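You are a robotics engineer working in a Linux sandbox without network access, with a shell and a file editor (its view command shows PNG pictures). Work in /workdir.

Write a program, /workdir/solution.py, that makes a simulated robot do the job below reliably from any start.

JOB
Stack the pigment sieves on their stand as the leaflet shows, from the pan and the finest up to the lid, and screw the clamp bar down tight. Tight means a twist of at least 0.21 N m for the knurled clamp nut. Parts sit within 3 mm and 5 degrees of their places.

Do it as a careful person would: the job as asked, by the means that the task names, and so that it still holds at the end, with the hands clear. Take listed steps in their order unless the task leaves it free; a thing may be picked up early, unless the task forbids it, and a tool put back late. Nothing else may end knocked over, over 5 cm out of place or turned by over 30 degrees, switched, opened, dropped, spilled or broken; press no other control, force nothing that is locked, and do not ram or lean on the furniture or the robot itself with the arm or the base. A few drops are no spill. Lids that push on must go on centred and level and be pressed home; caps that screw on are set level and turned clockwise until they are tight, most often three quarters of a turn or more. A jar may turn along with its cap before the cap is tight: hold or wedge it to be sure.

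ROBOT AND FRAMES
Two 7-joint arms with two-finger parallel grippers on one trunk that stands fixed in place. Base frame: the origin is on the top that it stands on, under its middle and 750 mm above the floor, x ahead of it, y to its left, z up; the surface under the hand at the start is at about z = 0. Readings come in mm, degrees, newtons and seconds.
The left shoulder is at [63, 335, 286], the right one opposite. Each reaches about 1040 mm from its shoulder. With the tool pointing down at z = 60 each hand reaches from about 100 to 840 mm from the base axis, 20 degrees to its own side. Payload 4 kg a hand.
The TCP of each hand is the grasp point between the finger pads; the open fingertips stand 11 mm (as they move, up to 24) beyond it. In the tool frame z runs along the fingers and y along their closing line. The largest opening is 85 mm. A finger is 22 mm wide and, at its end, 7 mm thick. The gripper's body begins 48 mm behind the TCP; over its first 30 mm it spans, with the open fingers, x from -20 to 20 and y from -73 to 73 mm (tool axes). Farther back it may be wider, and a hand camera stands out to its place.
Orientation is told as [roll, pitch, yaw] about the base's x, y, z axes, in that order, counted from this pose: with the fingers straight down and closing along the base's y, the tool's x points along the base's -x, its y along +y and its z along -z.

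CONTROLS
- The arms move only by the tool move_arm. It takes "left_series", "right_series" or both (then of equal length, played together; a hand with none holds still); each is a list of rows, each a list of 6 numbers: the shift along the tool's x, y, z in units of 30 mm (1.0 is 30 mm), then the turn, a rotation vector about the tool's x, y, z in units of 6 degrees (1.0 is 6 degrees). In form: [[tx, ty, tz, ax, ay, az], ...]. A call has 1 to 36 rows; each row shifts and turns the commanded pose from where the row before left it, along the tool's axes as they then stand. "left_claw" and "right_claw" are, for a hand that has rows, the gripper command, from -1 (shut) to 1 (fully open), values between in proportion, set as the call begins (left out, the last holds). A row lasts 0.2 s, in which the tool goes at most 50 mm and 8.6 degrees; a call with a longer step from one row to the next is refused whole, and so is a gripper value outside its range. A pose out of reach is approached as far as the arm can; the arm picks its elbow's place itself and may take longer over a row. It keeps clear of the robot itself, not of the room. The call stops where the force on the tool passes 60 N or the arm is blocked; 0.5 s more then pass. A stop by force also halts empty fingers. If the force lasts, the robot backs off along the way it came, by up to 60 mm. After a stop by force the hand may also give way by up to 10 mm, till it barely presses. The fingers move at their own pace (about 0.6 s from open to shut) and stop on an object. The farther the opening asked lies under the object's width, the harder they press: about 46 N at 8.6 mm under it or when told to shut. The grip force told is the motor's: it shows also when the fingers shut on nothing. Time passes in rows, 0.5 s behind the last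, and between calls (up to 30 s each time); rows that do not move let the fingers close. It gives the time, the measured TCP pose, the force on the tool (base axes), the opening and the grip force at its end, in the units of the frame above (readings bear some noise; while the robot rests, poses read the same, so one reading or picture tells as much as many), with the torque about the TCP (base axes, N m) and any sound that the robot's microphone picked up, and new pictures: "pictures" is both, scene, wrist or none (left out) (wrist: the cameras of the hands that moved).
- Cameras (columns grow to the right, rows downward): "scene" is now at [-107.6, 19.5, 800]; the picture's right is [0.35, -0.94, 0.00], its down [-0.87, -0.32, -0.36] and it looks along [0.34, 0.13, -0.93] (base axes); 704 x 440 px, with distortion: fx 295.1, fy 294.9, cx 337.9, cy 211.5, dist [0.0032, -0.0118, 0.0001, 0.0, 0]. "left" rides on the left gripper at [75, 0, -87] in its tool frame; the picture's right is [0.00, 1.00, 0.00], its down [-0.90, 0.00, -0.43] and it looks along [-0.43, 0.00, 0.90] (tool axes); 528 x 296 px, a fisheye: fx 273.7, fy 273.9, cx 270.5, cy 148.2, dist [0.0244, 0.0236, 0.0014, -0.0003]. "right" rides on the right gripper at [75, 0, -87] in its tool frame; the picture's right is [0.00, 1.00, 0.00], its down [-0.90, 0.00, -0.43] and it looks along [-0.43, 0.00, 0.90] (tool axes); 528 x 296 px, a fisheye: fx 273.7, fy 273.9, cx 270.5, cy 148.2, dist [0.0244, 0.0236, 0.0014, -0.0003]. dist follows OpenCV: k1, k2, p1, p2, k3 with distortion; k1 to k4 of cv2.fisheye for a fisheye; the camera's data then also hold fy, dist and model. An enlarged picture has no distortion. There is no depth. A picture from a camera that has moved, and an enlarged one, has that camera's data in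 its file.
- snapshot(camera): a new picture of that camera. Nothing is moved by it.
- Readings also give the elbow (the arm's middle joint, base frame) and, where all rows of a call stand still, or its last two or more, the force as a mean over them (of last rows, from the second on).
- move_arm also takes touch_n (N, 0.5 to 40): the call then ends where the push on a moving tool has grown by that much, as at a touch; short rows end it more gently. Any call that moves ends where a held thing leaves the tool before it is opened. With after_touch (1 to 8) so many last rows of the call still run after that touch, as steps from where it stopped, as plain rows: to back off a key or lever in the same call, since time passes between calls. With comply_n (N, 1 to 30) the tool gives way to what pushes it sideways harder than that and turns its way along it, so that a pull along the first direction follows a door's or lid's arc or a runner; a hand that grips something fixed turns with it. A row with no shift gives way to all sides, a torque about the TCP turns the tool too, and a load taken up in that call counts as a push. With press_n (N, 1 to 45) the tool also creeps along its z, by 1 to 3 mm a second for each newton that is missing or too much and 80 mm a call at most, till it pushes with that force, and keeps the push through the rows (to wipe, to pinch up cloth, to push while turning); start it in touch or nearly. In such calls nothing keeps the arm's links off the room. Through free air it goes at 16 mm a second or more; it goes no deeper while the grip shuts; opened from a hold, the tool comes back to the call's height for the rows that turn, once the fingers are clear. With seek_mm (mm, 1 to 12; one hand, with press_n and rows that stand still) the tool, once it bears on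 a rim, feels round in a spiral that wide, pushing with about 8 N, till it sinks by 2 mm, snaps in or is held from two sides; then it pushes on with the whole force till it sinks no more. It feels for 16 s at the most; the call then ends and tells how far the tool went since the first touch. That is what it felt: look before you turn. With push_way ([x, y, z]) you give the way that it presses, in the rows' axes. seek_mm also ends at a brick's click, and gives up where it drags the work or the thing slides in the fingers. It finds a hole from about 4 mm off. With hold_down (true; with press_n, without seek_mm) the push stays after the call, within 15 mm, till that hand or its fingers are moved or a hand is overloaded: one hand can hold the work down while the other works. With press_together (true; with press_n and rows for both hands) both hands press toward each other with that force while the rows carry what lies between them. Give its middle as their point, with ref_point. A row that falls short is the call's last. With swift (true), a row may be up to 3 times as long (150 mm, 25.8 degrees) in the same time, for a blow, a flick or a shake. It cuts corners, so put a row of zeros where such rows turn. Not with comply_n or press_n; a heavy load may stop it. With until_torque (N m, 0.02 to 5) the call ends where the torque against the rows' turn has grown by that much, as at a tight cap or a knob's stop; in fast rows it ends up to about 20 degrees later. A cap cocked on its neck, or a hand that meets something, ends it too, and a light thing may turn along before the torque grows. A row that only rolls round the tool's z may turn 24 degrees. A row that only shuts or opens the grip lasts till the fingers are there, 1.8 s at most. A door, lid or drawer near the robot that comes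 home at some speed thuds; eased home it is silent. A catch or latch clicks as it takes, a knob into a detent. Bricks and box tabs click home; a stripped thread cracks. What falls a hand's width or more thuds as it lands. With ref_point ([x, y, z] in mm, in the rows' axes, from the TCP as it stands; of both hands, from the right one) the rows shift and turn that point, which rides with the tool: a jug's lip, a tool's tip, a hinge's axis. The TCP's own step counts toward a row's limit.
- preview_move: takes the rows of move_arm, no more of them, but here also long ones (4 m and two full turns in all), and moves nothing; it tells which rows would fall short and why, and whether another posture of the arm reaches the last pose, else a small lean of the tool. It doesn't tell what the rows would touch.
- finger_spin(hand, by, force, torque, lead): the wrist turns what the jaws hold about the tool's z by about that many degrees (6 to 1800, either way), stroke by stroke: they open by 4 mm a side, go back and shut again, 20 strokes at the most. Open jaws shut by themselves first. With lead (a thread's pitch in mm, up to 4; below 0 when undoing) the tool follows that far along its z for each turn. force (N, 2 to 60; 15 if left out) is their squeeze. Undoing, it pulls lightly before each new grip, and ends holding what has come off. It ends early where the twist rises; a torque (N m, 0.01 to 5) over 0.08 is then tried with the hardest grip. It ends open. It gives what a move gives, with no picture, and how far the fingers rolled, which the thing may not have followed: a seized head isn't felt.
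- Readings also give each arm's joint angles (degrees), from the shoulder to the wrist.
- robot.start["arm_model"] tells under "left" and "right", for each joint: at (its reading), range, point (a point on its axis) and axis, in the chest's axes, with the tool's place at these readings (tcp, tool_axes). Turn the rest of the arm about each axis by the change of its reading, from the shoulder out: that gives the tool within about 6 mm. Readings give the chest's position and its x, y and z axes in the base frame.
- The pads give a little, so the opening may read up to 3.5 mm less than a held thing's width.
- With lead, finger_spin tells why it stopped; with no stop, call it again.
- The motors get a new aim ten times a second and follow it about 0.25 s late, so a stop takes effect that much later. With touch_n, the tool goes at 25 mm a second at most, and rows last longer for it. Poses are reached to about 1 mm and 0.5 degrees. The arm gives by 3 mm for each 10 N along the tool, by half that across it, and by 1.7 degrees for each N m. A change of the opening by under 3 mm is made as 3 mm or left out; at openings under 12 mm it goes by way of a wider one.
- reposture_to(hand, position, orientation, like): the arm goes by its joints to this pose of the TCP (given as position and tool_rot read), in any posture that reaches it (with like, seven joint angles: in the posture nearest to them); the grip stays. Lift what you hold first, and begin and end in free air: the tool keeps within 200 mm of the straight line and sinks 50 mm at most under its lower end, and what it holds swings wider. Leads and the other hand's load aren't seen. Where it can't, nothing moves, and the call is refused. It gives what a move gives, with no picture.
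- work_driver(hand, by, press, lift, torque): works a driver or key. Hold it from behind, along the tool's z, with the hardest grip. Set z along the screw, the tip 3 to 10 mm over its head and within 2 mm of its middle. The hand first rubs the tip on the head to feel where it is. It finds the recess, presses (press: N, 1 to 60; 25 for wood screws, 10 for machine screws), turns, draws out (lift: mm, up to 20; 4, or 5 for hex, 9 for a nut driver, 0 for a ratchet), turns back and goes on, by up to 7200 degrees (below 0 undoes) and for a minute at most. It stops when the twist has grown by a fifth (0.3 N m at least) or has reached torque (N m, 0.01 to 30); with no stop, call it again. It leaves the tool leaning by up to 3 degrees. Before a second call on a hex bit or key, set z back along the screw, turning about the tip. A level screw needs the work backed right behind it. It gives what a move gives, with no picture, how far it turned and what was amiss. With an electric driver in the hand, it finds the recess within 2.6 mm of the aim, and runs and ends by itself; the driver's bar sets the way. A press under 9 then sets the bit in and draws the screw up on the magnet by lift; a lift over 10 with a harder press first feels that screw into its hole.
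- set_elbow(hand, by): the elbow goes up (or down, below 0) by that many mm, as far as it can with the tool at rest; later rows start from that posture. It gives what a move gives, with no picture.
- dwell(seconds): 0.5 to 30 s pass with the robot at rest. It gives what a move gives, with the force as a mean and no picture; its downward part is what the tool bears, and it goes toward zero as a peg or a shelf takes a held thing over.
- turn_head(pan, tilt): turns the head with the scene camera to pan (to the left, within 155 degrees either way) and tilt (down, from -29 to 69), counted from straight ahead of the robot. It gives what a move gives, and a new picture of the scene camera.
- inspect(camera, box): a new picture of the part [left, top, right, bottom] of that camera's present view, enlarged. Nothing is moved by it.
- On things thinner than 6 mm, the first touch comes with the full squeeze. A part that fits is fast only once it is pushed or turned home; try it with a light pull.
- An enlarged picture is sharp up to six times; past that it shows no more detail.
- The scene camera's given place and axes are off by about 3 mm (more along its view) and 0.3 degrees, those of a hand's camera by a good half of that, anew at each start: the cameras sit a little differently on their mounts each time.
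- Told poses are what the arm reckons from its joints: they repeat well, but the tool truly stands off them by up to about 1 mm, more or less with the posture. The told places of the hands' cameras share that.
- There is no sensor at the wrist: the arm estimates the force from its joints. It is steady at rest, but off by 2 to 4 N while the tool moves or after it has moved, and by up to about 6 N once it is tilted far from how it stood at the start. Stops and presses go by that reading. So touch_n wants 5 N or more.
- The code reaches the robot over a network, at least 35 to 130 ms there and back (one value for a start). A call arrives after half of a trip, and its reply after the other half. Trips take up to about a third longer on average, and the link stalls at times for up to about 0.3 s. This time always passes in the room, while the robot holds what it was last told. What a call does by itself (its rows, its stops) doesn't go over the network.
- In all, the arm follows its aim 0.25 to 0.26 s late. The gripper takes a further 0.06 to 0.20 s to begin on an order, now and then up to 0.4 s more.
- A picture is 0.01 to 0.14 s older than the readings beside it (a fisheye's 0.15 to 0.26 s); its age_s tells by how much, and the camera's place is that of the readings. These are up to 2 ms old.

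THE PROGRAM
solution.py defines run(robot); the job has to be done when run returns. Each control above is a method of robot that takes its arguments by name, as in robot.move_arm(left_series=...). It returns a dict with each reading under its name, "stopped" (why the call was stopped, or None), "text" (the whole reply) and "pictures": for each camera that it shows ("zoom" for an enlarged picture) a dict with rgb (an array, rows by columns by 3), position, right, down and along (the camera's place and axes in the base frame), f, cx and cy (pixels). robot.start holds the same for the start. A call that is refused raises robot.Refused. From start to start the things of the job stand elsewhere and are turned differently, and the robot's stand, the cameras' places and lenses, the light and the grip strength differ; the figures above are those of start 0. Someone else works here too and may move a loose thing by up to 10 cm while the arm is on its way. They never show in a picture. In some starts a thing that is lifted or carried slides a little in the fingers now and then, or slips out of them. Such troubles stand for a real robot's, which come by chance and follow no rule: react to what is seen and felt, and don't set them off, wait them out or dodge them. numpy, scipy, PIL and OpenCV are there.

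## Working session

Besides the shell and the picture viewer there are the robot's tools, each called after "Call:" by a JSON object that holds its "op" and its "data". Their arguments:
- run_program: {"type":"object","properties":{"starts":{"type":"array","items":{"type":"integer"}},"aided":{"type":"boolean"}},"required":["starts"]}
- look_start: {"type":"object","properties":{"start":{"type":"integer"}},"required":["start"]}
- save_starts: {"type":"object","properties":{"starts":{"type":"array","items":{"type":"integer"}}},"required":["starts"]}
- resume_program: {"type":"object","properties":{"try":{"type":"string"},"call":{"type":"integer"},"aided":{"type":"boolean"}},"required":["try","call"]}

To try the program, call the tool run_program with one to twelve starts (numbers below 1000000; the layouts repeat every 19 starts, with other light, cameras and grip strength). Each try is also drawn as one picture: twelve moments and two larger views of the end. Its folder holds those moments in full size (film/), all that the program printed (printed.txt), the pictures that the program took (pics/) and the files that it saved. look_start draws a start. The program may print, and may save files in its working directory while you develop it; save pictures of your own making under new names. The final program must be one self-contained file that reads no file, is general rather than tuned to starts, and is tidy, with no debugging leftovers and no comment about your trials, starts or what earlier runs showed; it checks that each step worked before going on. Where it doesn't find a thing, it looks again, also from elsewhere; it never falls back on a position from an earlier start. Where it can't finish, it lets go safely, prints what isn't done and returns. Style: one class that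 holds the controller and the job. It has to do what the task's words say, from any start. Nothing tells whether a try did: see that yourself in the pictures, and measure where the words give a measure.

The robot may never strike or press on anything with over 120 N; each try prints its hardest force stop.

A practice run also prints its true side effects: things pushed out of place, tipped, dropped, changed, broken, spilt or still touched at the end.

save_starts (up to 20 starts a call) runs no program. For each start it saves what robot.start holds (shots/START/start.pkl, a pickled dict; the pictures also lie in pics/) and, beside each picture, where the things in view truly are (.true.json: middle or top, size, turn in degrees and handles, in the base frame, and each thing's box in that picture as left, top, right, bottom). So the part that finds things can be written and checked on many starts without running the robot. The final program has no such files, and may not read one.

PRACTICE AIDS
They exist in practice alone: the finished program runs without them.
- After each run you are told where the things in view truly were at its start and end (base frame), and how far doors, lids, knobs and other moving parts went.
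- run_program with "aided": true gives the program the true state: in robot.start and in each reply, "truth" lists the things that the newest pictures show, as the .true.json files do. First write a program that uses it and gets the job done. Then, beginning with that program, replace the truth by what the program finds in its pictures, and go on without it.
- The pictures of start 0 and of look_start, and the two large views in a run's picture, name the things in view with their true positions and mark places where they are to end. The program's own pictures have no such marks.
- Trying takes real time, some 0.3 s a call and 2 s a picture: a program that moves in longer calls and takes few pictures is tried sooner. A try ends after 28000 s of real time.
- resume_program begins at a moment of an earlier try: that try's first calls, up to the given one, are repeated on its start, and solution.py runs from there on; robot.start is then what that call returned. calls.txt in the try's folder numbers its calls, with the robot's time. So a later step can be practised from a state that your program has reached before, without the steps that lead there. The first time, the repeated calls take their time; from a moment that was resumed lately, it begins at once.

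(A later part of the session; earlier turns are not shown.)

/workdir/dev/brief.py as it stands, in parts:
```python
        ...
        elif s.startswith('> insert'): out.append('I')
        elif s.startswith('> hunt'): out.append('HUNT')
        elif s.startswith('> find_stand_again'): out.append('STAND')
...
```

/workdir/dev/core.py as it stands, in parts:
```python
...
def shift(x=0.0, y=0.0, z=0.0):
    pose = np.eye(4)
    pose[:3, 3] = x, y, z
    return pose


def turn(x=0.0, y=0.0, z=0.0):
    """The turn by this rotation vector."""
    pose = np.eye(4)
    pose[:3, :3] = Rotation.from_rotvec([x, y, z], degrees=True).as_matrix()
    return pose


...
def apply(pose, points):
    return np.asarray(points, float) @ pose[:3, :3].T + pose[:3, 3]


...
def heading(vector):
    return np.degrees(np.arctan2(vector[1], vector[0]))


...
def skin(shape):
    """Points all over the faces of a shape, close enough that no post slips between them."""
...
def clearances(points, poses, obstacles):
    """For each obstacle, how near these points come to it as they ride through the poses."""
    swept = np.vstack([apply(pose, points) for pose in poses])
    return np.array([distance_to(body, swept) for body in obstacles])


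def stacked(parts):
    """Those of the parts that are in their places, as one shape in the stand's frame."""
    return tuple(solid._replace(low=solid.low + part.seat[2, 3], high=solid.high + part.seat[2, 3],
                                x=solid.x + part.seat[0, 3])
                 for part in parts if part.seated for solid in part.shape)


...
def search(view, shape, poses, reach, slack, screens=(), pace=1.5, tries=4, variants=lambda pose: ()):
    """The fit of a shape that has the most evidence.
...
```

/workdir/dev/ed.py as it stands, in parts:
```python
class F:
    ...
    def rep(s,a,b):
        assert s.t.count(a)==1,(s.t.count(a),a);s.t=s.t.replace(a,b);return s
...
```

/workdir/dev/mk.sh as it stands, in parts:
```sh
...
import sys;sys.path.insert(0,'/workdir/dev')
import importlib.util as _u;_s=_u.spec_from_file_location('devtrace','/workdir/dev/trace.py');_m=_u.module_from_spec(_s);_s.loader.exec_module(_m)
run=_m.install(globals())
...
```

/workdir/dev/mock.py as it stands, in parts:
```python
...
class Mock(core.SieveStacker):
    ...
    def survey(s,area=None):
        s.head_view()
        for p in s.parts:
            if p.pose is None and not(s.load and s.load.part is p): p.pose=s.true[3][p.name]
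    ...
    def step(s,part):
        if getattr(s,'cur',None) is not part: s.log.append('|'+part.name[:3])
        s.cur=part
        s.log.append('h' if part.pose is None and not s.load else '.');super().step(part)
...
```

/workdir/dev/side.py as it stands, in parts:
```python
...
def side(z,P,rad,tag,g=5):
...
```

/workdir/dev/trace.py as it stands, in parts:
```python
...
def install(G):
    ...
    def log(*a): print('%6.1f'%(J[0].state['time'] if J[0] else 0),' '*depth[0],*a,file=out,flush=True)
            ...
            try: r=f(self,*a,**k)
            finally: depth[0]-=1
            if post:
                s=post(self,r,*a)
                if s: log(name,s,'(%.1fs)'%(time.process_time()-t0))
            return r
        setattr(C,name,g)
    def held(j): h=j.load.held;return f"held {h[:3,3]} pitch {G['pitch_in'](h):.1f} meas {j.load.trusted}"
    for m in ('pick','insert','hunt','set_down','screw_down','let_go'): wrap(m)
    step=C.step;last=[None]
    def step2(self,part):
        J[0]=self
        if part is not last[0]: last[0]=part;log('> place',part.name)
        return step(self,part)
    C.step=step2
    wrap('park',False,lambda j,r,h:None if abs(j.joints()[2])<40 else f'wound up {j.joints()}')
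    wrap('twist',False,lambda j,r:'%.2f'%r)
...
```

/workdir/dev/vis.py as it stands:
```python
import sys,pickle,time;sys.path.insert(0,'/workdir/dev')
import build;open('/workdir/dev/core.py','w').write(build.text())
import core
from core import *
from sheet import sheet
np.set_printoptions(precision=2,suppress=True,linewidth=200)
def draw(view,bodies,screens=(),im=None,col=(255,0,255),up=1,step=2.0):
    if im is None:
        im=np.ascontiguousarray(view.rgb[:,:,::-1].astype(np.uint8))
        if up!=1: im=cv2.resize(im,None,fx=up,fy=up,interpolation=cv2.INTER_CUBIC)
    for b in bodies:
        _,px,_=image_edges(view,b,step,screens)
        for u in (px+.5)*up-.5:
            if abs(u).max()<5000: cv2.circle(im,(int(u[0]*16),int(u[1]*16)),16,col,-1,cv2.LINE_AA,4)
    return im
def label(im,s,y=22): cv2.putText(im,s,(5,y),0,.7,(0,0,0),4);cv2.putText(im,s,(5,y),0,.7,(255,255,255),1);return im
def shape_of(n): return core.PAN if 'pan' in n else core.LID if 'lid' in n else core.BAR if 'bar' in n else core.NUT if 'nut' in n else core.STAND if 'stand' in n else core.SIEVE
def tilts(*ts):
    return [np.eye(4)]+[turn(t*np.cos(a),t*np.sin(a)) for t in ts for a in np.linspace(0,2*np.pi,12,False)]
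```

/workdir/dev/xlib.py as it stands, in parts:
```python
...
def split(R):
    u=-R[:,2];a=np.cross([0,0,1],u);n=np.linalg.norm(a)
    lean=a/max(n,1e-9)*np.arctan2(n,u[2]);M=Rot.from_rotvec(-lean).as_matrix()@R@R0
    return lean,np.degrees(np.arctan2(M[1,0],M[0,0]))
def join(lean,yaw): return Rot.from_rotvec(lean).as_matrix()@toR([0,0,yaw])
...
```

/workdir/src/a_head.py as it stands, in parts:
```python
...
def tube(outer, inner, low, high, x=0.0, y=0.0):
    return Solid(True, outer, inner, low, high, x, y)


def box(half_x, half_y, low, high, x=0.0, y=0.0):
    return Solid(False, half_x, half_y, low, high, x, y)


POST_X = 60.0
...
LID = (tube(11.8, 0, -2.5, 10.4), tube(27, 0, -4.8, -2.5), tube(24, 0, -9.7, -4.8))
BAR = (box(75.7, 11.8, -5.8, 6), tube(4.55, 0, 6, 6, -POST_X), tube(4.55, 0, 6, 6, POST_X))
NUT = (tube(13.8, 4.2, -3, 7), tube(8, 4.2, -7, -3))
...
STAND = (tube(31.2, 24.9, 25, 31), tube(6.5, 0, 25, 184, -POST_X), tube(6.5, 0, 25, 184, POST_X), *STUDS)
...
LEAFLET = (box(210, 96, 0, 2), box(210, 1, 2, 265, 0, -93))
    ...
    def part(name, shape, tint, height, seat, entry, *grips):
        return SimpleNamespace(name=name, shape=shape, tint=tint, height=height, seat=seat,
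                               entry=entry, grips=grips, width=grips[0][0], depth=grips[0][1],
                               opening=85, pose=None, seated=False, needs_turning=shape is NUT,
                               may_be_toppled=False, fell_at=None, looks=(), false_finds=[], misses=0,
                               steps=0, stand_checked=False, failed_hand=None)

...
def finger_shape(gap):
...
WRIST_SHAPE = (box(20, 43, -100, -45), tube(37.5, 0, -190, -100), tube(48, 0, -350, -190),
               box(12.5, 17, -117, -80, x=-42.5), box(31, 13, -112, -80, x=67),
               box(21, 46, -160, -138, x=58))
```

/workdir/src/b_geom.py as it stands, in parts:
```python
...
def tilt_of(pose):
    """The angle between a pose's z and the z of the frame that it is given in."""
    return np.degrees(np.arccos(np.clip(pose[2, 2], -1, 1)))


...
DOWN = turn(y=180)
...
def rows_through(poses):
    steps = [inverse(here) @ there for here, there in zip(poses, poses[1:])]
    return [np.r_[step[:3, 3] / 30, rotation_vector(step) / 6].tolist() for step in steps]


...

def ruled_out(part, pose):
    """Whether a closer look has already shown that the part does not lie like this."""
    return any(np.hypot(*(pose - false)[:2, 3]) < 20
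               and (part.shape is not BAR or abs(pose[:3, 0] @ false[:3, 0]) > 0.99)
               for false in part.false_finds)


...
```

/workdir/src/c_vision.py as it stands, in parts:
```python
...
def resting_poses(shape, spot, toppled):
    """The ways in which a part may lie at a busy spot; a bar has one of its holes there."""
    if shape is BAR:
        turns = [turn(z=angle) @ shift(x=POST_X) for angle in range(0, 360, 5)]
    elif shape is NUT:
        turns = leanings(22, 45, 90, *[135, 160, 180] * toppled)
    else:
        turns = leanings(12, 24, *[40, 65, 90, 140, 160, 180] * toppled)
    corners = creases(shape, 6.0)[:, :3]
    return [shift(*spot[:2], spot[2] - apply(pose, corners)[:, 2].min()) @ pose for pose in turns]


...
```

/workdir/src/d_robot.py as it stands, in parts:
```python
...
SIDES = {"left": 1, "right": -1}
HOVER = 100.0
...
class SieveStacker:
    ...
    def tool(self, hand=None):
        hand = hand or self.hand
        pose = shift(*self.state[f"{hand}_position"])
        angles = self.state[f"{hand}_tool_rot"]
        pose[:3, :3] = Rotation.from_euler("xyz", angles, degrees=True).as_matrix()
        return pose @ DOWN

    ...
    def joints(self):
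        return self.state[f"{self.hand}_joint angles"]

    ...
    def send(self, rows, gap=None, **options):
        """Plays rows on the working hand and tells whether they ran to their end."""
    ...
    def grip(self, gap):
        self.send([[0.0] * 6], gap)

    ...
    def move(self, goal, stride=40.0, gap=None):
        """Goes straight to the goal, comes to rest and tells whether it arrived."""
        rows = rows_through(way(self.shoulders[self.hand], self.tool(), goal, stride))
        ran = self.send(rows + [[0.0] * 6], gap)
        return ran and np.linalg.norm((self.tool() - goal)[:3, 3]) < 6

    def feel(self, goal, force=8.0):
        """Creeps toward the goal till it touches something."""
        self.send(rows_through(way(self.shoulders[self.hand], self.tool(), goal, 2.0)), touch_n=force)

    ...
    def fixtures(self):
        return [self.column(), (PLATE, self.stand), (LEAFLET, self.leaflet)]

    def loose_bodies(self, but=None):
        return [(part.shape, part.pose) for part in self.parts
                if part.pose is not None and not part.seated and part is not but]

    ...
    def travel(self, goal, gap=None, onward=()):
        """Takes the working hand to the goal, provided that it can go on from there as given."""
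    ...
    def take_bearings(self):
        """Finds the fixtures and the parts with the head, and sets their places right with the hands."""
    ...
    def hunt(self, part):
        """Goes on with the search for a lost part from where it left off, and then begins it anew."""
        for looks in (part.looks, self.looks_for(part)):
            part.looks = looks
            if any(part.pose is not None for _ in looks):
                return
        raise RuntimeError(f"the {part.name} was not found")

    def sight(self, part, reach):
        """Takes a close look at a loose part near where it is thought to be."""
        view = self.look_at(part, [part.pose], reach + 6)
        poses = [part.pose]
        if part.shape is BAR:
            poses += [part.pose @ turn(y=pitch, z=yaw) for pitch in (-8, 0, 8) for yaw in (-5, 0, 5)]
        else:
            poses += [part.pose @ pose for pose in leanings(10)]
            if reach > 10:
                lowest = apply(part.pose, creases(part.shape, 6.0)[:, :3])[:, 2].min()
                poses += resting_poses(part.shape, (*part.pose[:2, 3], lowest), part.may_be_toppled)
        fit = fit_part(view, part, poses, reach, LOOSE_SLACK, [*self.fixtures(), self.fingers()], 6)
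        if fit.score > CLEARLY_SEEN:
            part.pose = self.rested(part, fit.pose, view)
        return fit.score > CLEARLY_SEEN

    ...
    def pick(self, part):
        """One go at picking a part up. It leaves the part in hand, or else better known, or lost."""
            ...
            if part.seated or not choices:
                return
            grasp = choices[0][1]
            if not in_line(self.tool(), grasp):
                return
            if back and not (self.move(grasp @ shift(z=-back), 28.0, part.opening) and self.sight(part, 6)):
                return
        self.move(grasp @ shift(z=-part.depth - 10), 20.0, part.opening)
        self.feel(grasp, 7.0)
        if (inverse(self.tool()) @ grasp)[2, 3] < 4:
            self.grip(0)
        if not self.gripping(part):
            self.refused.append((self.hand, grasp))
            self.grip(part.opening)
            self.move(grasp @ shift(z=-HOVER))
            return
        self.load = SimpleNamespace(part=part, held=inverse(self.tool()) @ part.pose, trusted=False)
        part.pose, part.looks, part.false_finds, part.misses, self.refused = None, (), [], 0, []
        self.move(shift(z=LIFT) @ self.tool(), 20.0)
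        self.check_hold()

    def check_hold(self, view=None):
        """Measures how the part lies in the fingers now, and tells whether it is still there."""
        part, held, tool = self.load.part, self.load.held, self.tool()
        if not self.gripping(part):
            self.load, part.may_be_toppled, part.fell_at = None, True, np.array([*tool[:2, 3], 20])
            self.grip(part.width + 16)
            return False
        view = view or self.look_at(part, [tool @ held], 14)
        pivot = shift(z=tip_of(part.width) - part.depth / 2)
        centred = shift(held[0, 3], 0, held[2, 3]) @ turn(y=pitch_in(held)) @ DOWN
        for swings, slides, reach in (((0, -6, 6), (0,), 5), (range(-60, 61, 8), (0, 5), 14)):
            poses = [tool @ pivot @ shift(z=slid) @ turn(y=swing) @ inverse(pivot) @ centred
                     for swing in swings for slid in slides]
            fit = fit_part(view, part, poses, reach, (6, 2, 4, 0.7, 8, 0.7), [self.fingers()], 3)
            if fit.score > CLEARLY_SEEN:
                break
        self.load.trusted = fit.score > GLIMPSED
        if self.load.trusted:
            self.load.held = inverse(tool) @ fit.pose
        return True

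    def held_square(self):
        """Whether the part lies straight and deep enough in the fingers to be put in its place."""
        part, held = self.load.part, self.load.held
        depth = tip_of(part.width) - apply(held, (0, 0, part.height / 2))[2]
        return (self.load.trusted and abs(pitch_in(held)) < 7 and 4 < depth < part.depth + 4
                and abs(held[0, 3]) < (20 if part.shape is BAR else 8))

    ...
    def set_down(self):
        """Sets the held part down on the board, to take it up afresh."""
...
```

```bash
cd /workdir && python3 - <<'E'
import glob,re
for d in sorted(glob.glob('runs/0[12][0-9]_*')+glob.glob('runs/031_*')):
    try: L=open(d+'/trace.txt').read().split('\n')
    except: continue
    if any('DEV drop' in l or 'DEV off' in l for l in L): continue
    cur=None;stand=None
    for i,l in enumerate(L):
        if 'gauge_stand' in l and 'fit#' not in l: stand=l.split('] [')[-1][:14]
        if '> place' in l: cur=l.split('place')[1]
        if 'left the tool' in l:
            nxt=[m for m in L[i:i+4] if 'short' in m][:1]
            idn=[m for m in L[i:i+40] if 'identify' in m and 'None' not in m][:1]
            print(d[5:],cur[:8],'stand',stand,'at',re.search(r'[lr] (\[.*?\])',nxt[0]).group(1) if nxt else '?','found',idn[0].split('identify')[1][:34] if idn else '')
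E
```

```text
016_start43  green 6 stand None at [520.9   0.4 128. ] found  green  [551, -1, 47, 174]; yellow
018_start40  orange  stand None at [ 621.3 -238.3  107.8] found  orange [680, -188, 19, 16]; secon
018_start43  blue 45 stand None at [ 560.9 -295.1  279.3] found 
018_start53  blue 45 stand None at [ 688.5 -278.7   96.4] found  blue 4 [678, -265, 17, 1] (0.8s)
018_start55  yellow  stand None at [ 397.9 -236.4  107.1] found  yellow [398, -240, 25, 179]; seco
019_start40  pan stand None at [385.3 190.2 109.6] found  pan [390, 189, 25, 0]; second [50
019_start55  orange  stand None at [489.8 293.5 107.4] found  orange [491, 304, 23, 1] (1.1s)
020_start19  second  stand None at [ 182.9 -245.3   94.5] found  second [149, -244, 18, 91] (0.9s)
020_start40  green 6 stand None at [413.2 342.9 279.4] found  green  [415, 349, 25, 1] (1.0s)
020_start40  clamp b stand None at [ 525.6 -181.3   91.6] found  clamp  [531, -181, 17, 0] (8.6s)
022_start127  red 180 stand None at [359.4 452.1 107.4] found  red 18 [365, 447, 23, 1] (1.8s)
022_start127  first c stand None at [ 311.8 -225.6   96.2] found  first  [313, -227, 18, 3] (2.0s)
022_start127  lid stand None at [343.6 -61.4 249.6] found  lid [124, 87, 27, 19] (1.8s)
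022_start135  blue 45 stand None at [ 600.1 -250.4  107.1] found  blue 4 [601, -254, 25, 0] (3.2s)
022_start136  clamp b stand None at [352.2 260.7 279.7] found  clamp  [369, 315, 17, 0] (22.6s)
022_start55  orange  stand None at [491.7 294.1 107.4] found  orange [497, 277, 24, 1] (1.6s)
022_start55  second  stand None at [521.2  14.1 294.1] found  second [521, -46, 199, 3] (3.6s)
022_start55  second  stand None at [523.3 -47.  286.4] found  second [528, -36, 199, 2] (3.1s)
022_start55  second  stand None at [522.2 -37.1 293.3] found  second [530, 18, 206, 2] (2.8s)
022_start55  second  stand None at [533.8  18.3 314.7] found  second [527, -41, 200, 4] (3.0s)
022_start55  second  stand None at [529.4 -41.7 285.9] found  second [522, 24, 206, 1] (3.7s)
022_start55  second  stand None at [523.5  22.7 292.8] found  second [516, -23, 199, 2] (2.7s)
022_start55  second  stand None at [514.7 -17.4 282.2] found  second [518, -70, 200, 5] (3.5s)
022_start55  second  stand None at [519.5 -76.2 284.8] found  second [505, 4, 206, 2] (2.7s)
022_start55  second  stand None at [506.7   3.2 293.9] found  second [517, -65, 200, 4] (3.4s)
022_start55  second  stand None at [521.2 -66.7 289.3] found  second [517, -34, 199, 1] (3.6s)
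022_start55  second  stand None at [513.2 -34.5 293.1] found  second [490, -15, 41, 127] (0.4s)
022_start55  second  stand None at [511.4  39.5 295.1] found 
027_start209  first c stand 330.5  49.9] ( at [ 369.1 -250.4  100.7] found  first  [366, -252, 18, 0] (1.9s)
027_start210  lid stand 329.8 -49.6] ( at [369.1 252.3  58.1] found  lid [363, 242, 22, 0] (22.8s)
027_start210  lid stand 329.8 -49.6] ( at [361.5 244.6 107.2] found  lid [363, 242, 22, 0] (22.8s)
027_start210  lid stand 329.8 -49.6] ( at [328.9  69.6 279.5] found  lid [376, 189, 27, 140] (22.2s)
027_start211  clamp b stand 519.9   0.1] ( at [601.7  46.7  90.8] found  clamp  [363, -273, 20, 2] (8.8s)
027_start224  second  stand 520.  -49.2] ( at [521.8  11.  288.3] found 
028_start235  lid stand 329.8 149.1] ( at [362.5 329.7 219.1] found  lid [370, 325, 22, 0] (5.4s)
028_start236  lid stand 331. 150.] (0. at [206.4 240.7 223.1] found  lid [183, 241, 18, 20] (12.7s)
028_start237  blue 45 stand 519.7  -0.6] ( at [ 611.3 -305.4  105.7] found  blue 4 [604, -304, 25, 0] (3.7s)
028_start238  yellow  stand  518.9 -100.7] at [ 448.9 -238.6  107.5] found  yellow [448, -239, 25, 0] (0.8s)
028_start238  orange  stand  518.9 -100.7] at [614.1 107.5 106. ] found  orange [614, 109, 25, 0] (1.6s)
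028_start241  lid stand 280.2  99.9] ( at [203.2 243.7 110.3] found  lid [209, 226, 22, 0] (11.8s)
031_start260  lid stand 279.7 100.4] ( at [309.9 171.8 279.7] found  lid [333, 218, 22, 0] (12.5s)
031_start262  yellow  stand 519.9 -48.8] ( at [420.8 -25.6 106. ] found  yellow [416, -19, 25, 0] (0.7s)
031_start264  pan stand 520.5 -49.8] ( at [465.3 110.1 109.2] found  pan [463, 116, 34, 168] (7.4s)
031_start264  pan stand 520.5 -49.8] ( at [465.9 115.7 237.7] found  pan [454, 143, 33, 165] (7.4s)
031_start264  pan stand 520.5 -49.8] ( at [455.8 142.6 109.2] found  pan [456, 144, 33, 173] (6.6s)
```

```bash
cd /workdir/dev && export OMP_NUM_THREADS=1 OPENBLAS_NUM_THREADS=1 && cat > mock2.py <<'E'
"""planner-only: one part lies near the stand, as after a slip"""
from mock import *
def one(seed):
    j=Mock(seed,10);r=np.random.default_rng(seed+999);t0=time.time()
    S,B,L,poses=j.true;k=int(r.integers(0,10));p=j.parts[k]
    for q in j.parts[:k]: q.seated=True;q.needs_turning=False;q.pose=S@q.seat
    bodies=[(STAND+stacked(j.parts),S),(LEAFLET,L)]+[(q.shape,poses[q.name]) for q in j.parts[k+1:]]
    for _ in range(5000):
        x,y=r.uniform(-150,150),r.uniform(-130,130);t=r.choice([0,0,180,90]) if p.shape is not BAR else 0
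        if p.shape is LID: t={0:0,180:150,90:150}[t]
        if p.shape is NUT and t==90: t=r.choice([90,45])
        R=turn(z=r.uniform(0,360))@turn(x=t);c=apply(shift(x,y,0)@R,skin(p.shape))
        g=11*((abs(c[:,0])<360)&(abs(c[:,1]-15)<150))+14*((abs(c[:,0])<85)&(abs(c[:,1])<55))
        z=(g-c[:,2]).max();onp=abs(x)<85 and abs(y)<55
        if (g.max()==25)!=onp: continue
        P=S@shift(x,y,z)@R
        if clearances(skin(p.shape),[P],bodies).min()>1: break
    poses[p.name]=P;j.stand,j.board,j.leaflet=S,B,L;j.survey();j.cur=p;p.may_be_toppled=True
    try:
        while not p.seated:
            p.steps+=1
            if p.steps>22: raise RuntimeError('stuck')
            j.step(p)
        res='ok'
    except RuntimeError as e: res='FAIL '+str(e)
    except Exception: res='CRASH '+traceback.format_exc()
    return seed,res,p.name[:6],S[:2,3].tolist(),[round(x),round(y),round(z)],int(t),round(heading(R[:,0])),j.worst[0],''.join(j.log)[-60:],round(time.time()-t0)
if __name__=='__main__':
    ss=range(int(sys.argv[1]),int(sys.argv[2])) if sys.argv[1][0]!='=' else [int(a.lstrip('=')) for a in sys.argv[1:]]
    n=0
    with Pool(2) as p:
        for r in p.imap(one,ss):
            n+=1
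            if r[1]!='ok' or len(r[8])>11 or len(ss)<30: print(*r,flush=True)
    print(n,'done')
E
timeout 570 python3 mock2.py 0 150
```

```text
32 ok first  [570.0, 50.0] [135, 42, 18] 180 -116 9.8 ..D..OUT.D.. 13
88 ok orange [570.0, 50.0] [-129, -20, 23] 0 17 10.5 .........D.. 5
150 done
```

```bash
cd /workdir/dev && python3 - <<'E'
from ed import F
with F('src/a_head.py') as f:
    f.rep('''BAR = (box(75.7, 11.8, -5.8, 6), tube(4.55, 0, 6, 6, -POST_X), tube(4.55, 0, 6, 6, POST_X))''',
          '''BAR = (box(75.7, 11.8, -5.8, 6), tube(4.55, 0, -5.8, 6, -POST_X), tube(4.55, 0, -5.8, 6, POST_X))''')
with F('src/b_geom.py') as f:
    f.rep('''def ruled_out(part, pose):''','''def on_edge(part):
    """Whether this is the bar, standing on its narrow side."""
    return part.shape is BAR and tilt_of(part.pose) > 55


def rolled_over(bar):
    """The bar's pose on its face where it is on its narrow side, and the other way round."""
    rolled = min((bar.pose @ turn(x=roll) for roll in (-90, 90)), key=tilt_of)
    return shift(z=-6 if on_edge(bar) else 6) @ rolled


def ruled_out(part, pose):''')
with F('src/c_vision.py') as f:
    f.rep('''        turns = [turn(z=angle) @ shift(x=POST_X) for angle in range(0, 360, 5)]
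''','''        turns = [turn(z=angle) @ shift(x=POST_X) @ turn(x=roll)
                 for angle in range(0, 360, 5) for roll in (0, *[90] * toppled)]
''')
with F('src/d_robot.py') as f:
    f.rep('''            poses += [part.pose @ turn(y=pitch, z=yaw) for pitch in (-8, 0, 8) for yaw in (-5, 0, 5)]
''','''            poses = [pose @ turn(y=pitch, z=yaw) for pose in poses + [rolled_over(part)] * part.may_be_toppled
                     for pitch in (0, -8, 8) for yaw in (0, -5, 5)]
''')
    f.rep('''        if part.shape is BAR:
            ends = [(45''','''        if part.shape is BAR:
            end = shift(z=15) @ rolled_over(part) if on_edge(part) else end
            ends = [(45''')
    f.rep('''        self.feel(grasp, 7.0)
        if (inverse''','''        self.feel(grasp, 7.0)
        if on_edge(part):
            self.lay_flat(part)
            return
        if (inverse''')
    f.rep('''    def check_hold(self, view=None):''','''    def lay_flat(self, bar):
        """Tips the bar onto its face with the open fingers, which are either side of its upper edge."""
        start, others = self.tool(), self.fixtures() + self.loose_bodies(bar)
        points = skin(finger_shape(bar.opening) + WRIST_SHAPE)
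        end = max((start @ shift(y=side * (bar.opening / 2 + 10)) for side in (-1, 1)),
                  key=lambda pose: clearances(points, [pose], others).min())
        self.feel(end, 10.0)
        self.move(self.tool() @ shift(z=-HOVER))
        bar.pose = shift(*(0.5 * (end - start)[:3, 3])) @ rolled_over(bar)

    def check_hold(self, view=None):''')
E
cat > edge.py <<'E'
# dev hook: lets the bar fall with its narrow side down, several times; nothing is stacked
import random
rng=random.Random(int(abs(robot.start['left_position'][0])*10))
def work():
    j.take_bearings();bar=j.parts[7]
    for n in range(cfg.get('n',3)+1):
        log('> place round%d'%n)
        for _ in range(16):
            if j.load and j.held_square(): break
            if j.load: j.set_down()
            elif bar.pose is None: j.hunt(bar)
            else: j.pick(bar)
        else: raise RuntimeError('bar not recovered')
        if n==cfg.get('n',3): break
        s=SIDES[j.hand];spot=j.stand[:3,3]*(0,1,0)*0+(rng.uniform(570,600),(470+rng.uniform(0,20))*s,0)
        up=shift(*spot)@shift(z=200)@turn(z=90*s+180)@DOWN
        if not j.travel(up): log('DEV nogo');continue
        bar_y=j.tool()[:3,1]
        tilted=shift(*spot)@shift(z=200)@turn(y=-88)@turn(z=90*s+180)@DOWN
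        ps=[up]+[shift(*spot)@shift(z=200)@turn(y=-a)@turn(z=90*s+180)@DOWN for a in np.linspace(7,88,12)]
        j.send(rows_through([j.tool()]+ps)+[[0.]*6]);log('DEV tilted',j.joints())
        j.send(rows_through([shift(z=-z)@j.tool() for z in np.linspace(0,150,50)]),touch_n=8)
        j.send(rows_through([j.tool(),shift(z=4)@j.tool()])+[[0.]*6]);log('DEV low z%.0f'%j.tool()[2,3])
        j.grip(34);j.send([[0,0,-1,0,0,0]]*2+[[0.]*6]);j.send(rows_through([shift(z=z)@j.tool() for z in np.linspace(0,150,6)])+[[0.]*6])
        here=j.tool();j.send(rows_through([shift(*here[:3,3])@turn(y=-a)@turn(z=90*s+180)@DOWN for a in np.linspace(88,0,13)])+[[0.]*6],0)
        j.check_hold();bar.fell_at=np.array([spot[0]+20,spot[1],20])
    j.set_down()
j.work=work
E
python3 - <<'E'
from ed import F
with F('dev/trace.py') as f: f.rep("('pick','insert','hunt','set_down','screw_down','let_go')","('pick','insert','hunt','set_down','screw_down','let_go','lay_flat')")
with F('dev/brief.py') as f: f.rep("        elif s.startswith('> hunt')","        elif s.startswith('> lay_flat'): out.append('FLAT')\n        elif s.startswith('> hunt')")
E
echo '{"hook":"edge.py","n":3}' > cfg.json; sh mk.sh
```

```text
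(no output)
```

Call:
{"op": "run_program", "data": {"starts": [19,23,56]}}

```text
start 19: the program ran to its end; ended at 598 s after 208 calls; force stops 0; side effects: none; picture: runs/032_start19/film.png
truly, at the start (base frame, mm): steel pan middle [440.0, -171.0, 27.0], turned -32.0 degrees; blue test sieve middle [299.0, 348.0, 25.0], turned 178.0 degrees; green test sieve middle [478.0, -305.0, 25.0], turned 174.0 degrees; yellow test sieve middle [333.0, 192.0, 25.0], turned 13.0 degrees; orange test sieve middle [259.0, -199.0, 25.0], turned -46.0 degrees; red test sieve middle [446.0, 295.0, 25.0], turned 177.0 degrees; sieve lid middle [234.0, 247.0, 22.0], turned -26.0 degrees; clamp bar middle [187.0, 92.0, 15.0], turned 140.0 degrees; knurled clamp nut middle [186.0, -254.0, 12.0], turned 93.0 degrees; knurled clamp nut middle [249.0, -306.0, 18.0], turned 135.0 degrees; pigment sieves leaflet middle [657.0, 17.0, 133.0], turned -103.0 degrees; sieve stand middle [330.0, 50.0, 110.0], turned -90.0 degrees; pigment sieves work board middle [345.0, 50.0, 5.0], turned -90.0 degrees
truly, at the end (base frame, mm): steel pan middle [440.0, -171.0, 27.0], turned -32.0 degrees; blue test sieve middle [299.0, 348.0, 25.0], turned 178.0 degrees; green test sieve middle [478.0, -305.0, 25.0], turned 174.0 degrees; yellow test sieve middle [333.0, 192.0, 25.0], turned 13.0 degrees; orange test sieve middle [259.0, -199.0, 25.0], turned -46.0 degrees; red test sieve middle [446.0, 295.0, 25.0], turned 177.0 degrees; sieve lid middle [234.0, 247.0, 22.0], turned -26.0 degrees; clamp bar middle [632.0, 466.0, 6.0], turned -84.0 degrees; knurled clamp nut middle [186.0, -254.0, 12.0], turned 93.0 degrees; knurled clamp nut middle [249.0, -306.0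, 18.0], turned 135.0 degrees; wet room sliding door middle [560.0, -773.0, 311.0], slid to 1060.0 (shut 0.0, open 1060.0); folded blue t-shirt middle [523.0, 799.0, 31.0], turned -89.0 degrees; folded blue t-shirt middle [520.0, 803.0, 10.0], turned -91.0 degrees
truly, parts that move: wet room sliding door slides from 0 (shut) to 1060 (open) mm: 1060 at the start, 1060 to 1060 on the way, 1060 at the end
Stopped: bar not recovered.
Not done: pan, blue 45 um sieve, green 63 um sieve, yellow 90 um sieve, orange 125 um sieve, red 180 um sieve, lid, clamp bar, first clamp nut, second clamp nut.

start 23: the program ran to its end; ended at 522 s after 171 calls; force stops 0; side effects: pressed on wetdoor leaf with the arm or base; picture: runs/032_start23/film.png
truly, at the start (base frame, mm): steel pan middle [354.0, -88.0, 27.0], turned 51.0 degrees; blue test sieve middle [183.0, 298.0, 21.0], turned 52.0 degrees; green test sieve middle [296.0, -192.0, 25.0], turned -36.0 degrees; yellow test sieve middle [454.0, 47.0, 25.0], turned -109.0 degrees; orange test sieve middle [291.0, -306.0, 25.0], turned 58.0 degrees; red test sieve middle [297.0, 206.0, 25.0], turned 38.0 degrees; sieve lid middle [186.0, 208.0, 19.0], turned 138.0 degrees; clamp bar middle [183.0, -9.0, 15.0], turned -55.0 degrees; knurled clamp nut middle [381.0, -183.0, 18.0], turned -70.0 degrees; knurled clamp nut middle [207.0, -277.0, 18.0], turned -36.0 degrees; pigment sieves leaflet middle [657.0, 36.0, 133.0], turned -77.0 degrees; sieve stand middle [330.0, 50.0, 110.0], turned -90.0 degrees; pigment sieves work board middle [345.0, 50.0, 5.0], turned -90.0 degrees; wet room sliding door middle [559.0, -773.0, 311.0], slid to 1060.0 (shut 0.0, open 1060.0)
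truly, at the end (base frame, mm): steel pan middle [354.0, -88.0, 27.0], turned 51.0 degrees; blue test sieve middle [183.0, 298.0, 21.0], turned 52.0 degrees; green test sieve middle [296.0, -192.0, 25.0], turned -36.0 degrees; yellow test sieve middle [454.0, 47.0, 25.0], turned -109.0 degrees; orange test sieve middle [291.0, -306.0, 25.0], turned 58.0 degrees; red test sieve middle [297.0, 206.0, 25.0], turned 38.0 degrees; sieve lid middle [185.0, 208.0, 19.0], turned 138.0 degrees; clamp bar middle [624.0, 486.0, 6.0], turned -90.0 degrees; knurled clamp nut middle [381.0, -183.0, 18.0], turned -70.0 degrees; knurled clamp nut middle [207.0, -277.0, 18.0], turned -36.0 degrees; wet room sliding door middle [559.0, -773.0, 311.0], slid to 1060.0 (shut 0.0, open 1060.0); folded blue t-shirt middle [523.0, 799.0, 31.0], turned -89.0 degrees; folded blue t-shirt middle [520.0, 802.0, 10.0], turned -91.0 degrees
truly, parts that move: wet room sliding door slides from 0 (shut) to 1060 (open) mm: 1060 at the start, 1060 to 1060 on the way, 1060 at the end
Stopped: bar not recovered.
Not done: pan, blue 45 um sieve, green 63 um sieve, yellow 90 um sieve, orange 125 um sieve, red 180 um sieve, lid, clamp bar, first clamp nut, second clamp nut.

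start 56: the program ran to its end; ended at 295 s after 132 calls; force stops 0; side effects: none; picture: runs/032_start56/film.png
truly, at the start (base frame, mm): steel pan middle [451.0, 29.0, 27.0], turned -80.0 degrees; blue test sieve middle [244.0, 416.0, 23.0], turned 95.0 degrees; green test sieve middle [510.0, -248.0, 20.0], turned 166.0 degrees; yellow test sieve middle [329.0, -101.0, 25.0], turned -131.0 degrees; orange test sieve middle [186.0, -169.0, 22.0], turned -53.0 degrees; red test sieve middle [434.0, 311.0, 25.0], turned 85.0 degrees; sieve lid middle [230.0, 253.0, 22.0], turned 93.0 degrees; clamp bar middle [184.0, 102.0, 15.0], turned -119.0 degrees; knurled clamp nut middle [208.0, -60.0, 18.0], turned -155.0 degrees; knurled clamp nut middle [343.0, -261.0, 18.0], turned -1.0 degrees; sieve stand middle [330.0, 50.0, 110.0], turned -90.0 degrees; pigment sieves leaflet middle [656.0, 89.0, 133.0], turned -99.0 degrees; pigment sieves work board middle [345.0, 50.0, 5.0], turned -90.0 degrees
truly, at the end (base frame, mm): steel pan middle [451.0, 29.0, 27.0], turned -80.0 degrees; blue test sieve middle [244.0, 416.0, 23.0], turned 95.0 degrees; green test sieve middle [510.0, -248.0, 20.0], turned 166.0 degrees; yellow test sieve middle [329.0, -101.0, 25.0], turned -131.0 degrees; orange test sieve middle [186.0, -169.0, 22.0], turned -53.0 degrees; red test sieve middle [434.0, 311.0, 25.0], turned 85.0 degrees; sieve lid middle [230.0, 253.0, 22.0], turned 93.0 degrees; clamp bar middle [618.0, 487.0, 6.0], turned 90.0 degrees; knurled clamp nut middle [208.0, -60.0, 18.0], turned -155.0 degrees; knurled clamp nut middle [343.0, -261.0, 18.0], turned -1.0 degrees; folded blue t-shirt middle [523.0, 799.0, 31.0], turned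 -89.0 degrees; wet room sliding door middle [560.0, -773.0, 311.0], slid to 1060.0 (shut 0.0, open 1060.0); folded blue t-shirt middle [520.0, 803.0, 10.0], turned -91.0 degrees; pigment sieves leaflet middle [656.0, 89.0, 133.0], turned -99.0 degrees
truly, parts that move: wet room sliding door slides from 0 (shut) to 1060 (open) mm: 1060 at the start, 1060 to 1060 on the way, 1060 at the end
Stopped: bar not recovered.
Not done: pan, blue 45 um sieve, green 63 um sieve, yellow 90 um sieve, orange 125 um sieve, red 180 um sieve, lid, clamp bar, first clamp nut, second clamp nut.
```

```bash
cd /workdir; python3 dev/brief.py runs/032* | cut -c1-1200; sed -n '/place round1/,$p' runs/032_start56/trace.txt | cut -c1-200 | head -70
```

```text
032_start19 DEV reposture | round0: p p f0 DOWN f5 p f1 DEV tilted [-71.3, 78.9, -54.8, 138.4, 29.0, -71.2, -32.2] DEV low z66 DROP@147.7 | round1: HUNT noway noway noway noway noway short short DEV reposture noway noway noway noway noway noway noway noway noway noway noway noway noway noway noway noway p noway noway noway noway noway noway noway p noway noway noway noway noway noway noway noway noway p noway noway noway noway p noway noway noway p noway noway p noway noway noway noway HUNT noway noway noway noway noway noway noway noway noway noway noway noway noway noway noway noway noway noway noway noway noway noway noway noway noway noway p noway noway noway noway noway noway noway p noway noway noway noway noway noway noway noway noway p noway noway noway noway p noway noway noway p noway noway p noway noway noway noway HUNT noway noway noway noway noway noway noway noway noway noway noway noway noway noway noway noway DEV reposture noway noway noway noway noway noway noway noway noway noway p noway noway noway noway noway noway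 noway || 597.2 real 1100 s cpu 633 s | an, blue 45 um sieve, green 63 um sieve, yellow 90 um sieve, orange 125 um sieve, red 180 um sieve, lid, clamp
032_start23 | round0: p f0 DEV tilted [-41.2, 58.0, -10.5, 137.6, -145.6, 95.4, 105.6] DEV low z66 STOP( the arm was blocked (upper arm on something o) STOP( the arm was blocked (upper arm on something o) DROP@126.2 | round1: HUNT noway short STOP( the arm was blocked (upper arm on something o) STOP( the arm was blocked (upper arm on something o) short DEV reposture noway noway noway p HUNT STOP( the arm was blocked (upper arm on something o) short noway STOP( the arm was blocked (upper arm on something o) short noway STOP( the arm was blocked (upper arm on something o) short STOP( the arm was blocked (upper arm on something o) STOP( the arm was blocked (upper arm on something o) short noway noway p noway noway noway noway noway noway noway p noway noway noway noway noway noway noway noway noway p noway noway noway noway noway noway noway p f-0 DOWN f-0 p noway noway f0 DEV tilted [-80.6, 93.6, -69.4, 136.5, 22.5, -58.7, -12.4] DEV low z66 DROP@358.2 | round2: HUNT noway noway noway noway noway short short DEV reposture noway noway noway noway noway noway noway noway noway noway noway noway noway noway noway noway noway noway noway noway noway noway noway noway noway noway noway no
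032_start56 DEV reposture | round0: p p p f0 DOWN f5 p f0 DEV tilted [-84.4, 98.9, -73.2, 139.0, 19.0, -56.7, -3.6] DEV low z67 DROP@159.0 | round1: HUNT noway noway noway noway noway short short DEV reposture p noway noway noway noway noway noway p noway noway noway noway noway noway noway noway noway noway p noway noway noway noway noway noway noway p noway noway noway noway HUNT p p DEV reposture noway p p HUNT noway noway noway noway noway noway noway noway noway noway noway noway noway noway noway noway p noway noway noway noway noway noway noway p noway noway noway noway noway noway noway noway noway noway p noway noway noway noway noway noway p noway noway p noway noway noway noway || 294.8 real 547 s cpu 259 s | an, blue 45 um sieve, green 63 um sieve, yellow 90 um sieve, orange 125 um sieve, red 180 um sieve, lid, clamp bar, first clamp nut, second clamp nut.
 159.0  > place round1
 159.0  > hunt clamp bar
 159.0    route none (0.0s)
 159.0   travel FAILED to [594.6 484.9 250. ] l [514.2 485.4 171.4] lean 88 tw 44 gap 39.9 J [-98, 116, -75, 145, 12, -49, 19] (0.0s)
 159.0    route none (0.0s)
 159.0   travel FAILED to [594.6 484.9 250. ] l [514.2 485.4 171.4] lean 88 tw 44 gap 39.9 J [-98, 116, -75, 145, 12, -49, 19] (0.0s)
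 159.0    route none (0.0s)
 159.0   travel FAILED to [594.6 484.9 250. ] l [514.2 485.4 171.4] lean 88 tw 44 gap 39.9 J [-98, 116, -75, 145, 12, -49, 19] (0.0s)
 159.0    route none (0.0s)
 159.0   travel FAILED to [594.6 484.9 250. ] l [514.2 485.4 171.4] lean 88 tw 44 gap 39.9 J [-98, 116, -75, 145, 12, -49, 19] (0.0s)
 159.0     route none (0.0s)
 159.0    travel FAILED to [510. 430. 390.] l [514.2 485.4 171.4] lean 88 tw 44 gap 39.9 J [-98, 116, -75, 145, 12, -49, 19] (0.0s)
 159.0      move_arm None ['left hand out of reach, approached as far as the arm can: row 1 (row 1: joint 4 at its end (1 is at the shoulder); short by 29.0 mm and 0.0 degrees)']
 160.3    move short of [514.2 485.4 340. ] l [515.3 485.6 176.4] lean 88 tw 44 gap 39.9 J [-99, 122, -81, 145, 3, -49, 30] (0.0s)
 164.7      move_arm None ['left hand out of reach, approached as far as the arm can: row 1 (row 1: joint 4 at its end (1 is at the shoulder); short by 10.0 mm and 7.0 degrees)']
 165.7    move short of [510. 430. 390.] l [515.5 486.7 177.2] lean 87 tw 73 gap 39.9 J [-98, 119, -80, 145, 4, -49, -2] (0.0s)
 165.7    DEV reposture
 165.7    from [-98.4, 119.0, -80.2, 145.1, 4.5, -49.0, -2.5]
 165.7    to [-97.4, 112.2, -74.4, 144.9, 13.5, -49.6, -14.7] [515.9, 487.5, 176.8]
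 167.1   park wound up [-97.4, 112.2, -74.4, 144.9, 13.5, -49.6, -14.7] (0.0s)
 168.2   identify clamp  [608, 490, 6, 0] (24.8s)
 168.2  > pick clamp bar
 168.2    route none (0.0s)
 168.2   travel FAILED to [607.6 490.3 128. ] l [515.9 487.6 176.9] lean 87 tw 73 gap 39.9 J [-97, 112, -74, 145, 14, -50, -15] (0.0s)
 168.2    route none (0.0s)
 168.2   travel FAILED to [607.6 490.3 128. ] l [515.9 487.6 176.9] lean 87 tw 73 gap 39.9 J [-97, 112, -74, 145, 14, -50, -15] (0.0s)
 168.2    route none (0.0s)
 168.2   travel FAILED to [607.1 513.9 127.6] l [515.9 487.6 176.9] lean 87 tw 73 gap 39.9 J [-97, 112, -74, 145, 14, -50, -15] (0.0s)
 168.2    route none (0.0s)
 168.2   travel FAILED to [608.1 466.8 127.6] l [515.9 487.6 176.9] lean 87 tw 73 gap 39.9 J [-97, 112, -74, 145, 14, -50, -15] (0.0s)
 168.2    route none (0.0s)
 168.2   travel FAILED to [606.8 529.2 124.3] l [515.9 487.6 176.9] lean 87 tw 73 gap 39.9 J [-97, 112, -74, 145, 14, -50, -15] (0.0s)
 168.2    route none (0.0s)
 168.2   travel FAILED to [608.1 466.8 127.6] l [515.9 487.6 176.9] lean 87 tw 73 gap 39.9 J [-97, 112, -74, 145, 14, -50, -15] (0.0s)
 168.2  > pick clamp bar
 168.2    route none (0.0s)
 168.2   travel FAILED to [608.4 451.5 124.3] l [515.9 487.6 176.9] lean 87 tw 73 gap 39.9 J [-97, 112, -74, 145, 14, -50, -15] (0.0s)
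 168.2    route none (0.0s)
 168.2   travel FAILED to [607.1 513.9 127.6] l [515.9 487.6 176.9] lean 87 tw 73 gap 39.9 J [-97, 112, -74, 145, 14, -50, -15] (0.0s)
 168.2    route none (0.0s)
 168.2   travel FAILED to [608.4 451.5 124.3] l [515.9 487.6 176.9] lean 87 tw 73 gap 39.9 J [-97, 112, -74, 145, 14, -50, -15] (0.0s)
 168.2    route none (0.0s)
 168.2   travel FAILED to [606.5 543.9 118.6] l [515.9 487.6 176.9] lean 87 tw 73 gap 39.9 J [-97, 112, -74, 145, 14, -50, -15] (0.0s)
 168.2    route none (0.0s)
 168.2   travel FAILED to [606.8 529.2 124.3] l [515.9 487.6 176.9] lean 87 tw 73 gap 39.9 J [-97, 112, -74, 145, 14, -50, -15] (0.0s)
 168.2    route none (0.0s)
 168.2   travel FAILED to [608.7 436.8 118.6] l [515.9 487.6 176.9] lean 87 tw 73 gap 39.9 J [-97, 112, -74, 145, 14, -50, -15] (0.0s)
 168.2    route none (0.0s)
 168.2   travel FAILED to [608.7 436.8 118.6] l [515.9 487.6 176.9] lean 87 tw 73 gap 39.9 J [-97, 112, -74, 145, 14, -50, -15] (0.0s)
 168.2    route none (0.0s)
 168.2   travel FAILED to [606.2 557.7 110.7] l [515.9 487.6 176.9] lean 87 tw 73 gap 39.9 J [-97, 112, -74, 145, 14, -50, -15] (0.0s)
 168.2    route none (0.0s)
 168.2   travel FAILED to [606.5 543.9 118.6] l [515.9 487.6 176.9] lean 87 tw 73 gap 39.9 J [-97, 112, -74, 145, 14, -50, -15] (0.0s)
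 168.2    route none (0.0s)
 168.2   travel FAILED to [609.  423.  110.7] l [515.9 487.6 176.9] lean 87 tw 73 gap 39.9 J [-97, 112, -74, 145, 14, -50, -15] (0.0s)
 168.2  > pick clamp bar
 168.2    route none (0.0s)
 168.2   travel FAILED to [609.  423.  110.7] l [515.9 487.6 176.9] lean 87 tw 73 gap 39.9 J [-97, 112, -74, 145, 14, -50, -15] (0.0s)
 168.2    route none (0.0s)
 168.2   travel FAILED to [610.  378.  110.7] l [515.9 487.6 176.9] lean 87 tw 73 gap 39.9 J [-97, 112, -74, 145, 14, -50, -15] (0.0s)
 168.2    route none (0.0s)
 168.2   travel FAILED to [608.8 433.   99.3] l [515.9 487.6 176.9] lean 87 tw 73 gap 39.9 J [-97, 112, -74, 145, 14, -50, -15] (0.0s)
 168.2    route none (0.0s)
 168.2   travel FAILED to [608.1 470.   99.3] l [515.9 487.6 176.9] lean 87 tw 73 gap 39.9 J [-97, 112, -74, 145, 14, -50, -15] (0.0s)
 168.2    route none (0.0s)
 168.2   travel FAILED to [607.2 510.7  99.3] l [515.9 487.6 176.9] lean 87 tw 73 gap 39.9 J [-97, 112, -74, 145, 14, -50, -15] (0.0s)
 168.2    route none (0.0s)
 168.2   travel FAILED to [608.1 470.   99.3] l [515.9 487.6 176.9] lean 87 tw 73 gap 39.9 J [-97, 112, -74, 145, 14, -50, -15] (0.0s)
 168.2    route none (0.0s)
 168.2   travel FAILED to [608.8 433.   99.3] l [515.9 487.6 176.9] lean 87 tw 73 gap 39.9 J [-97, 112, -74, 145, 14, -50, -15] (0.0s)
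```

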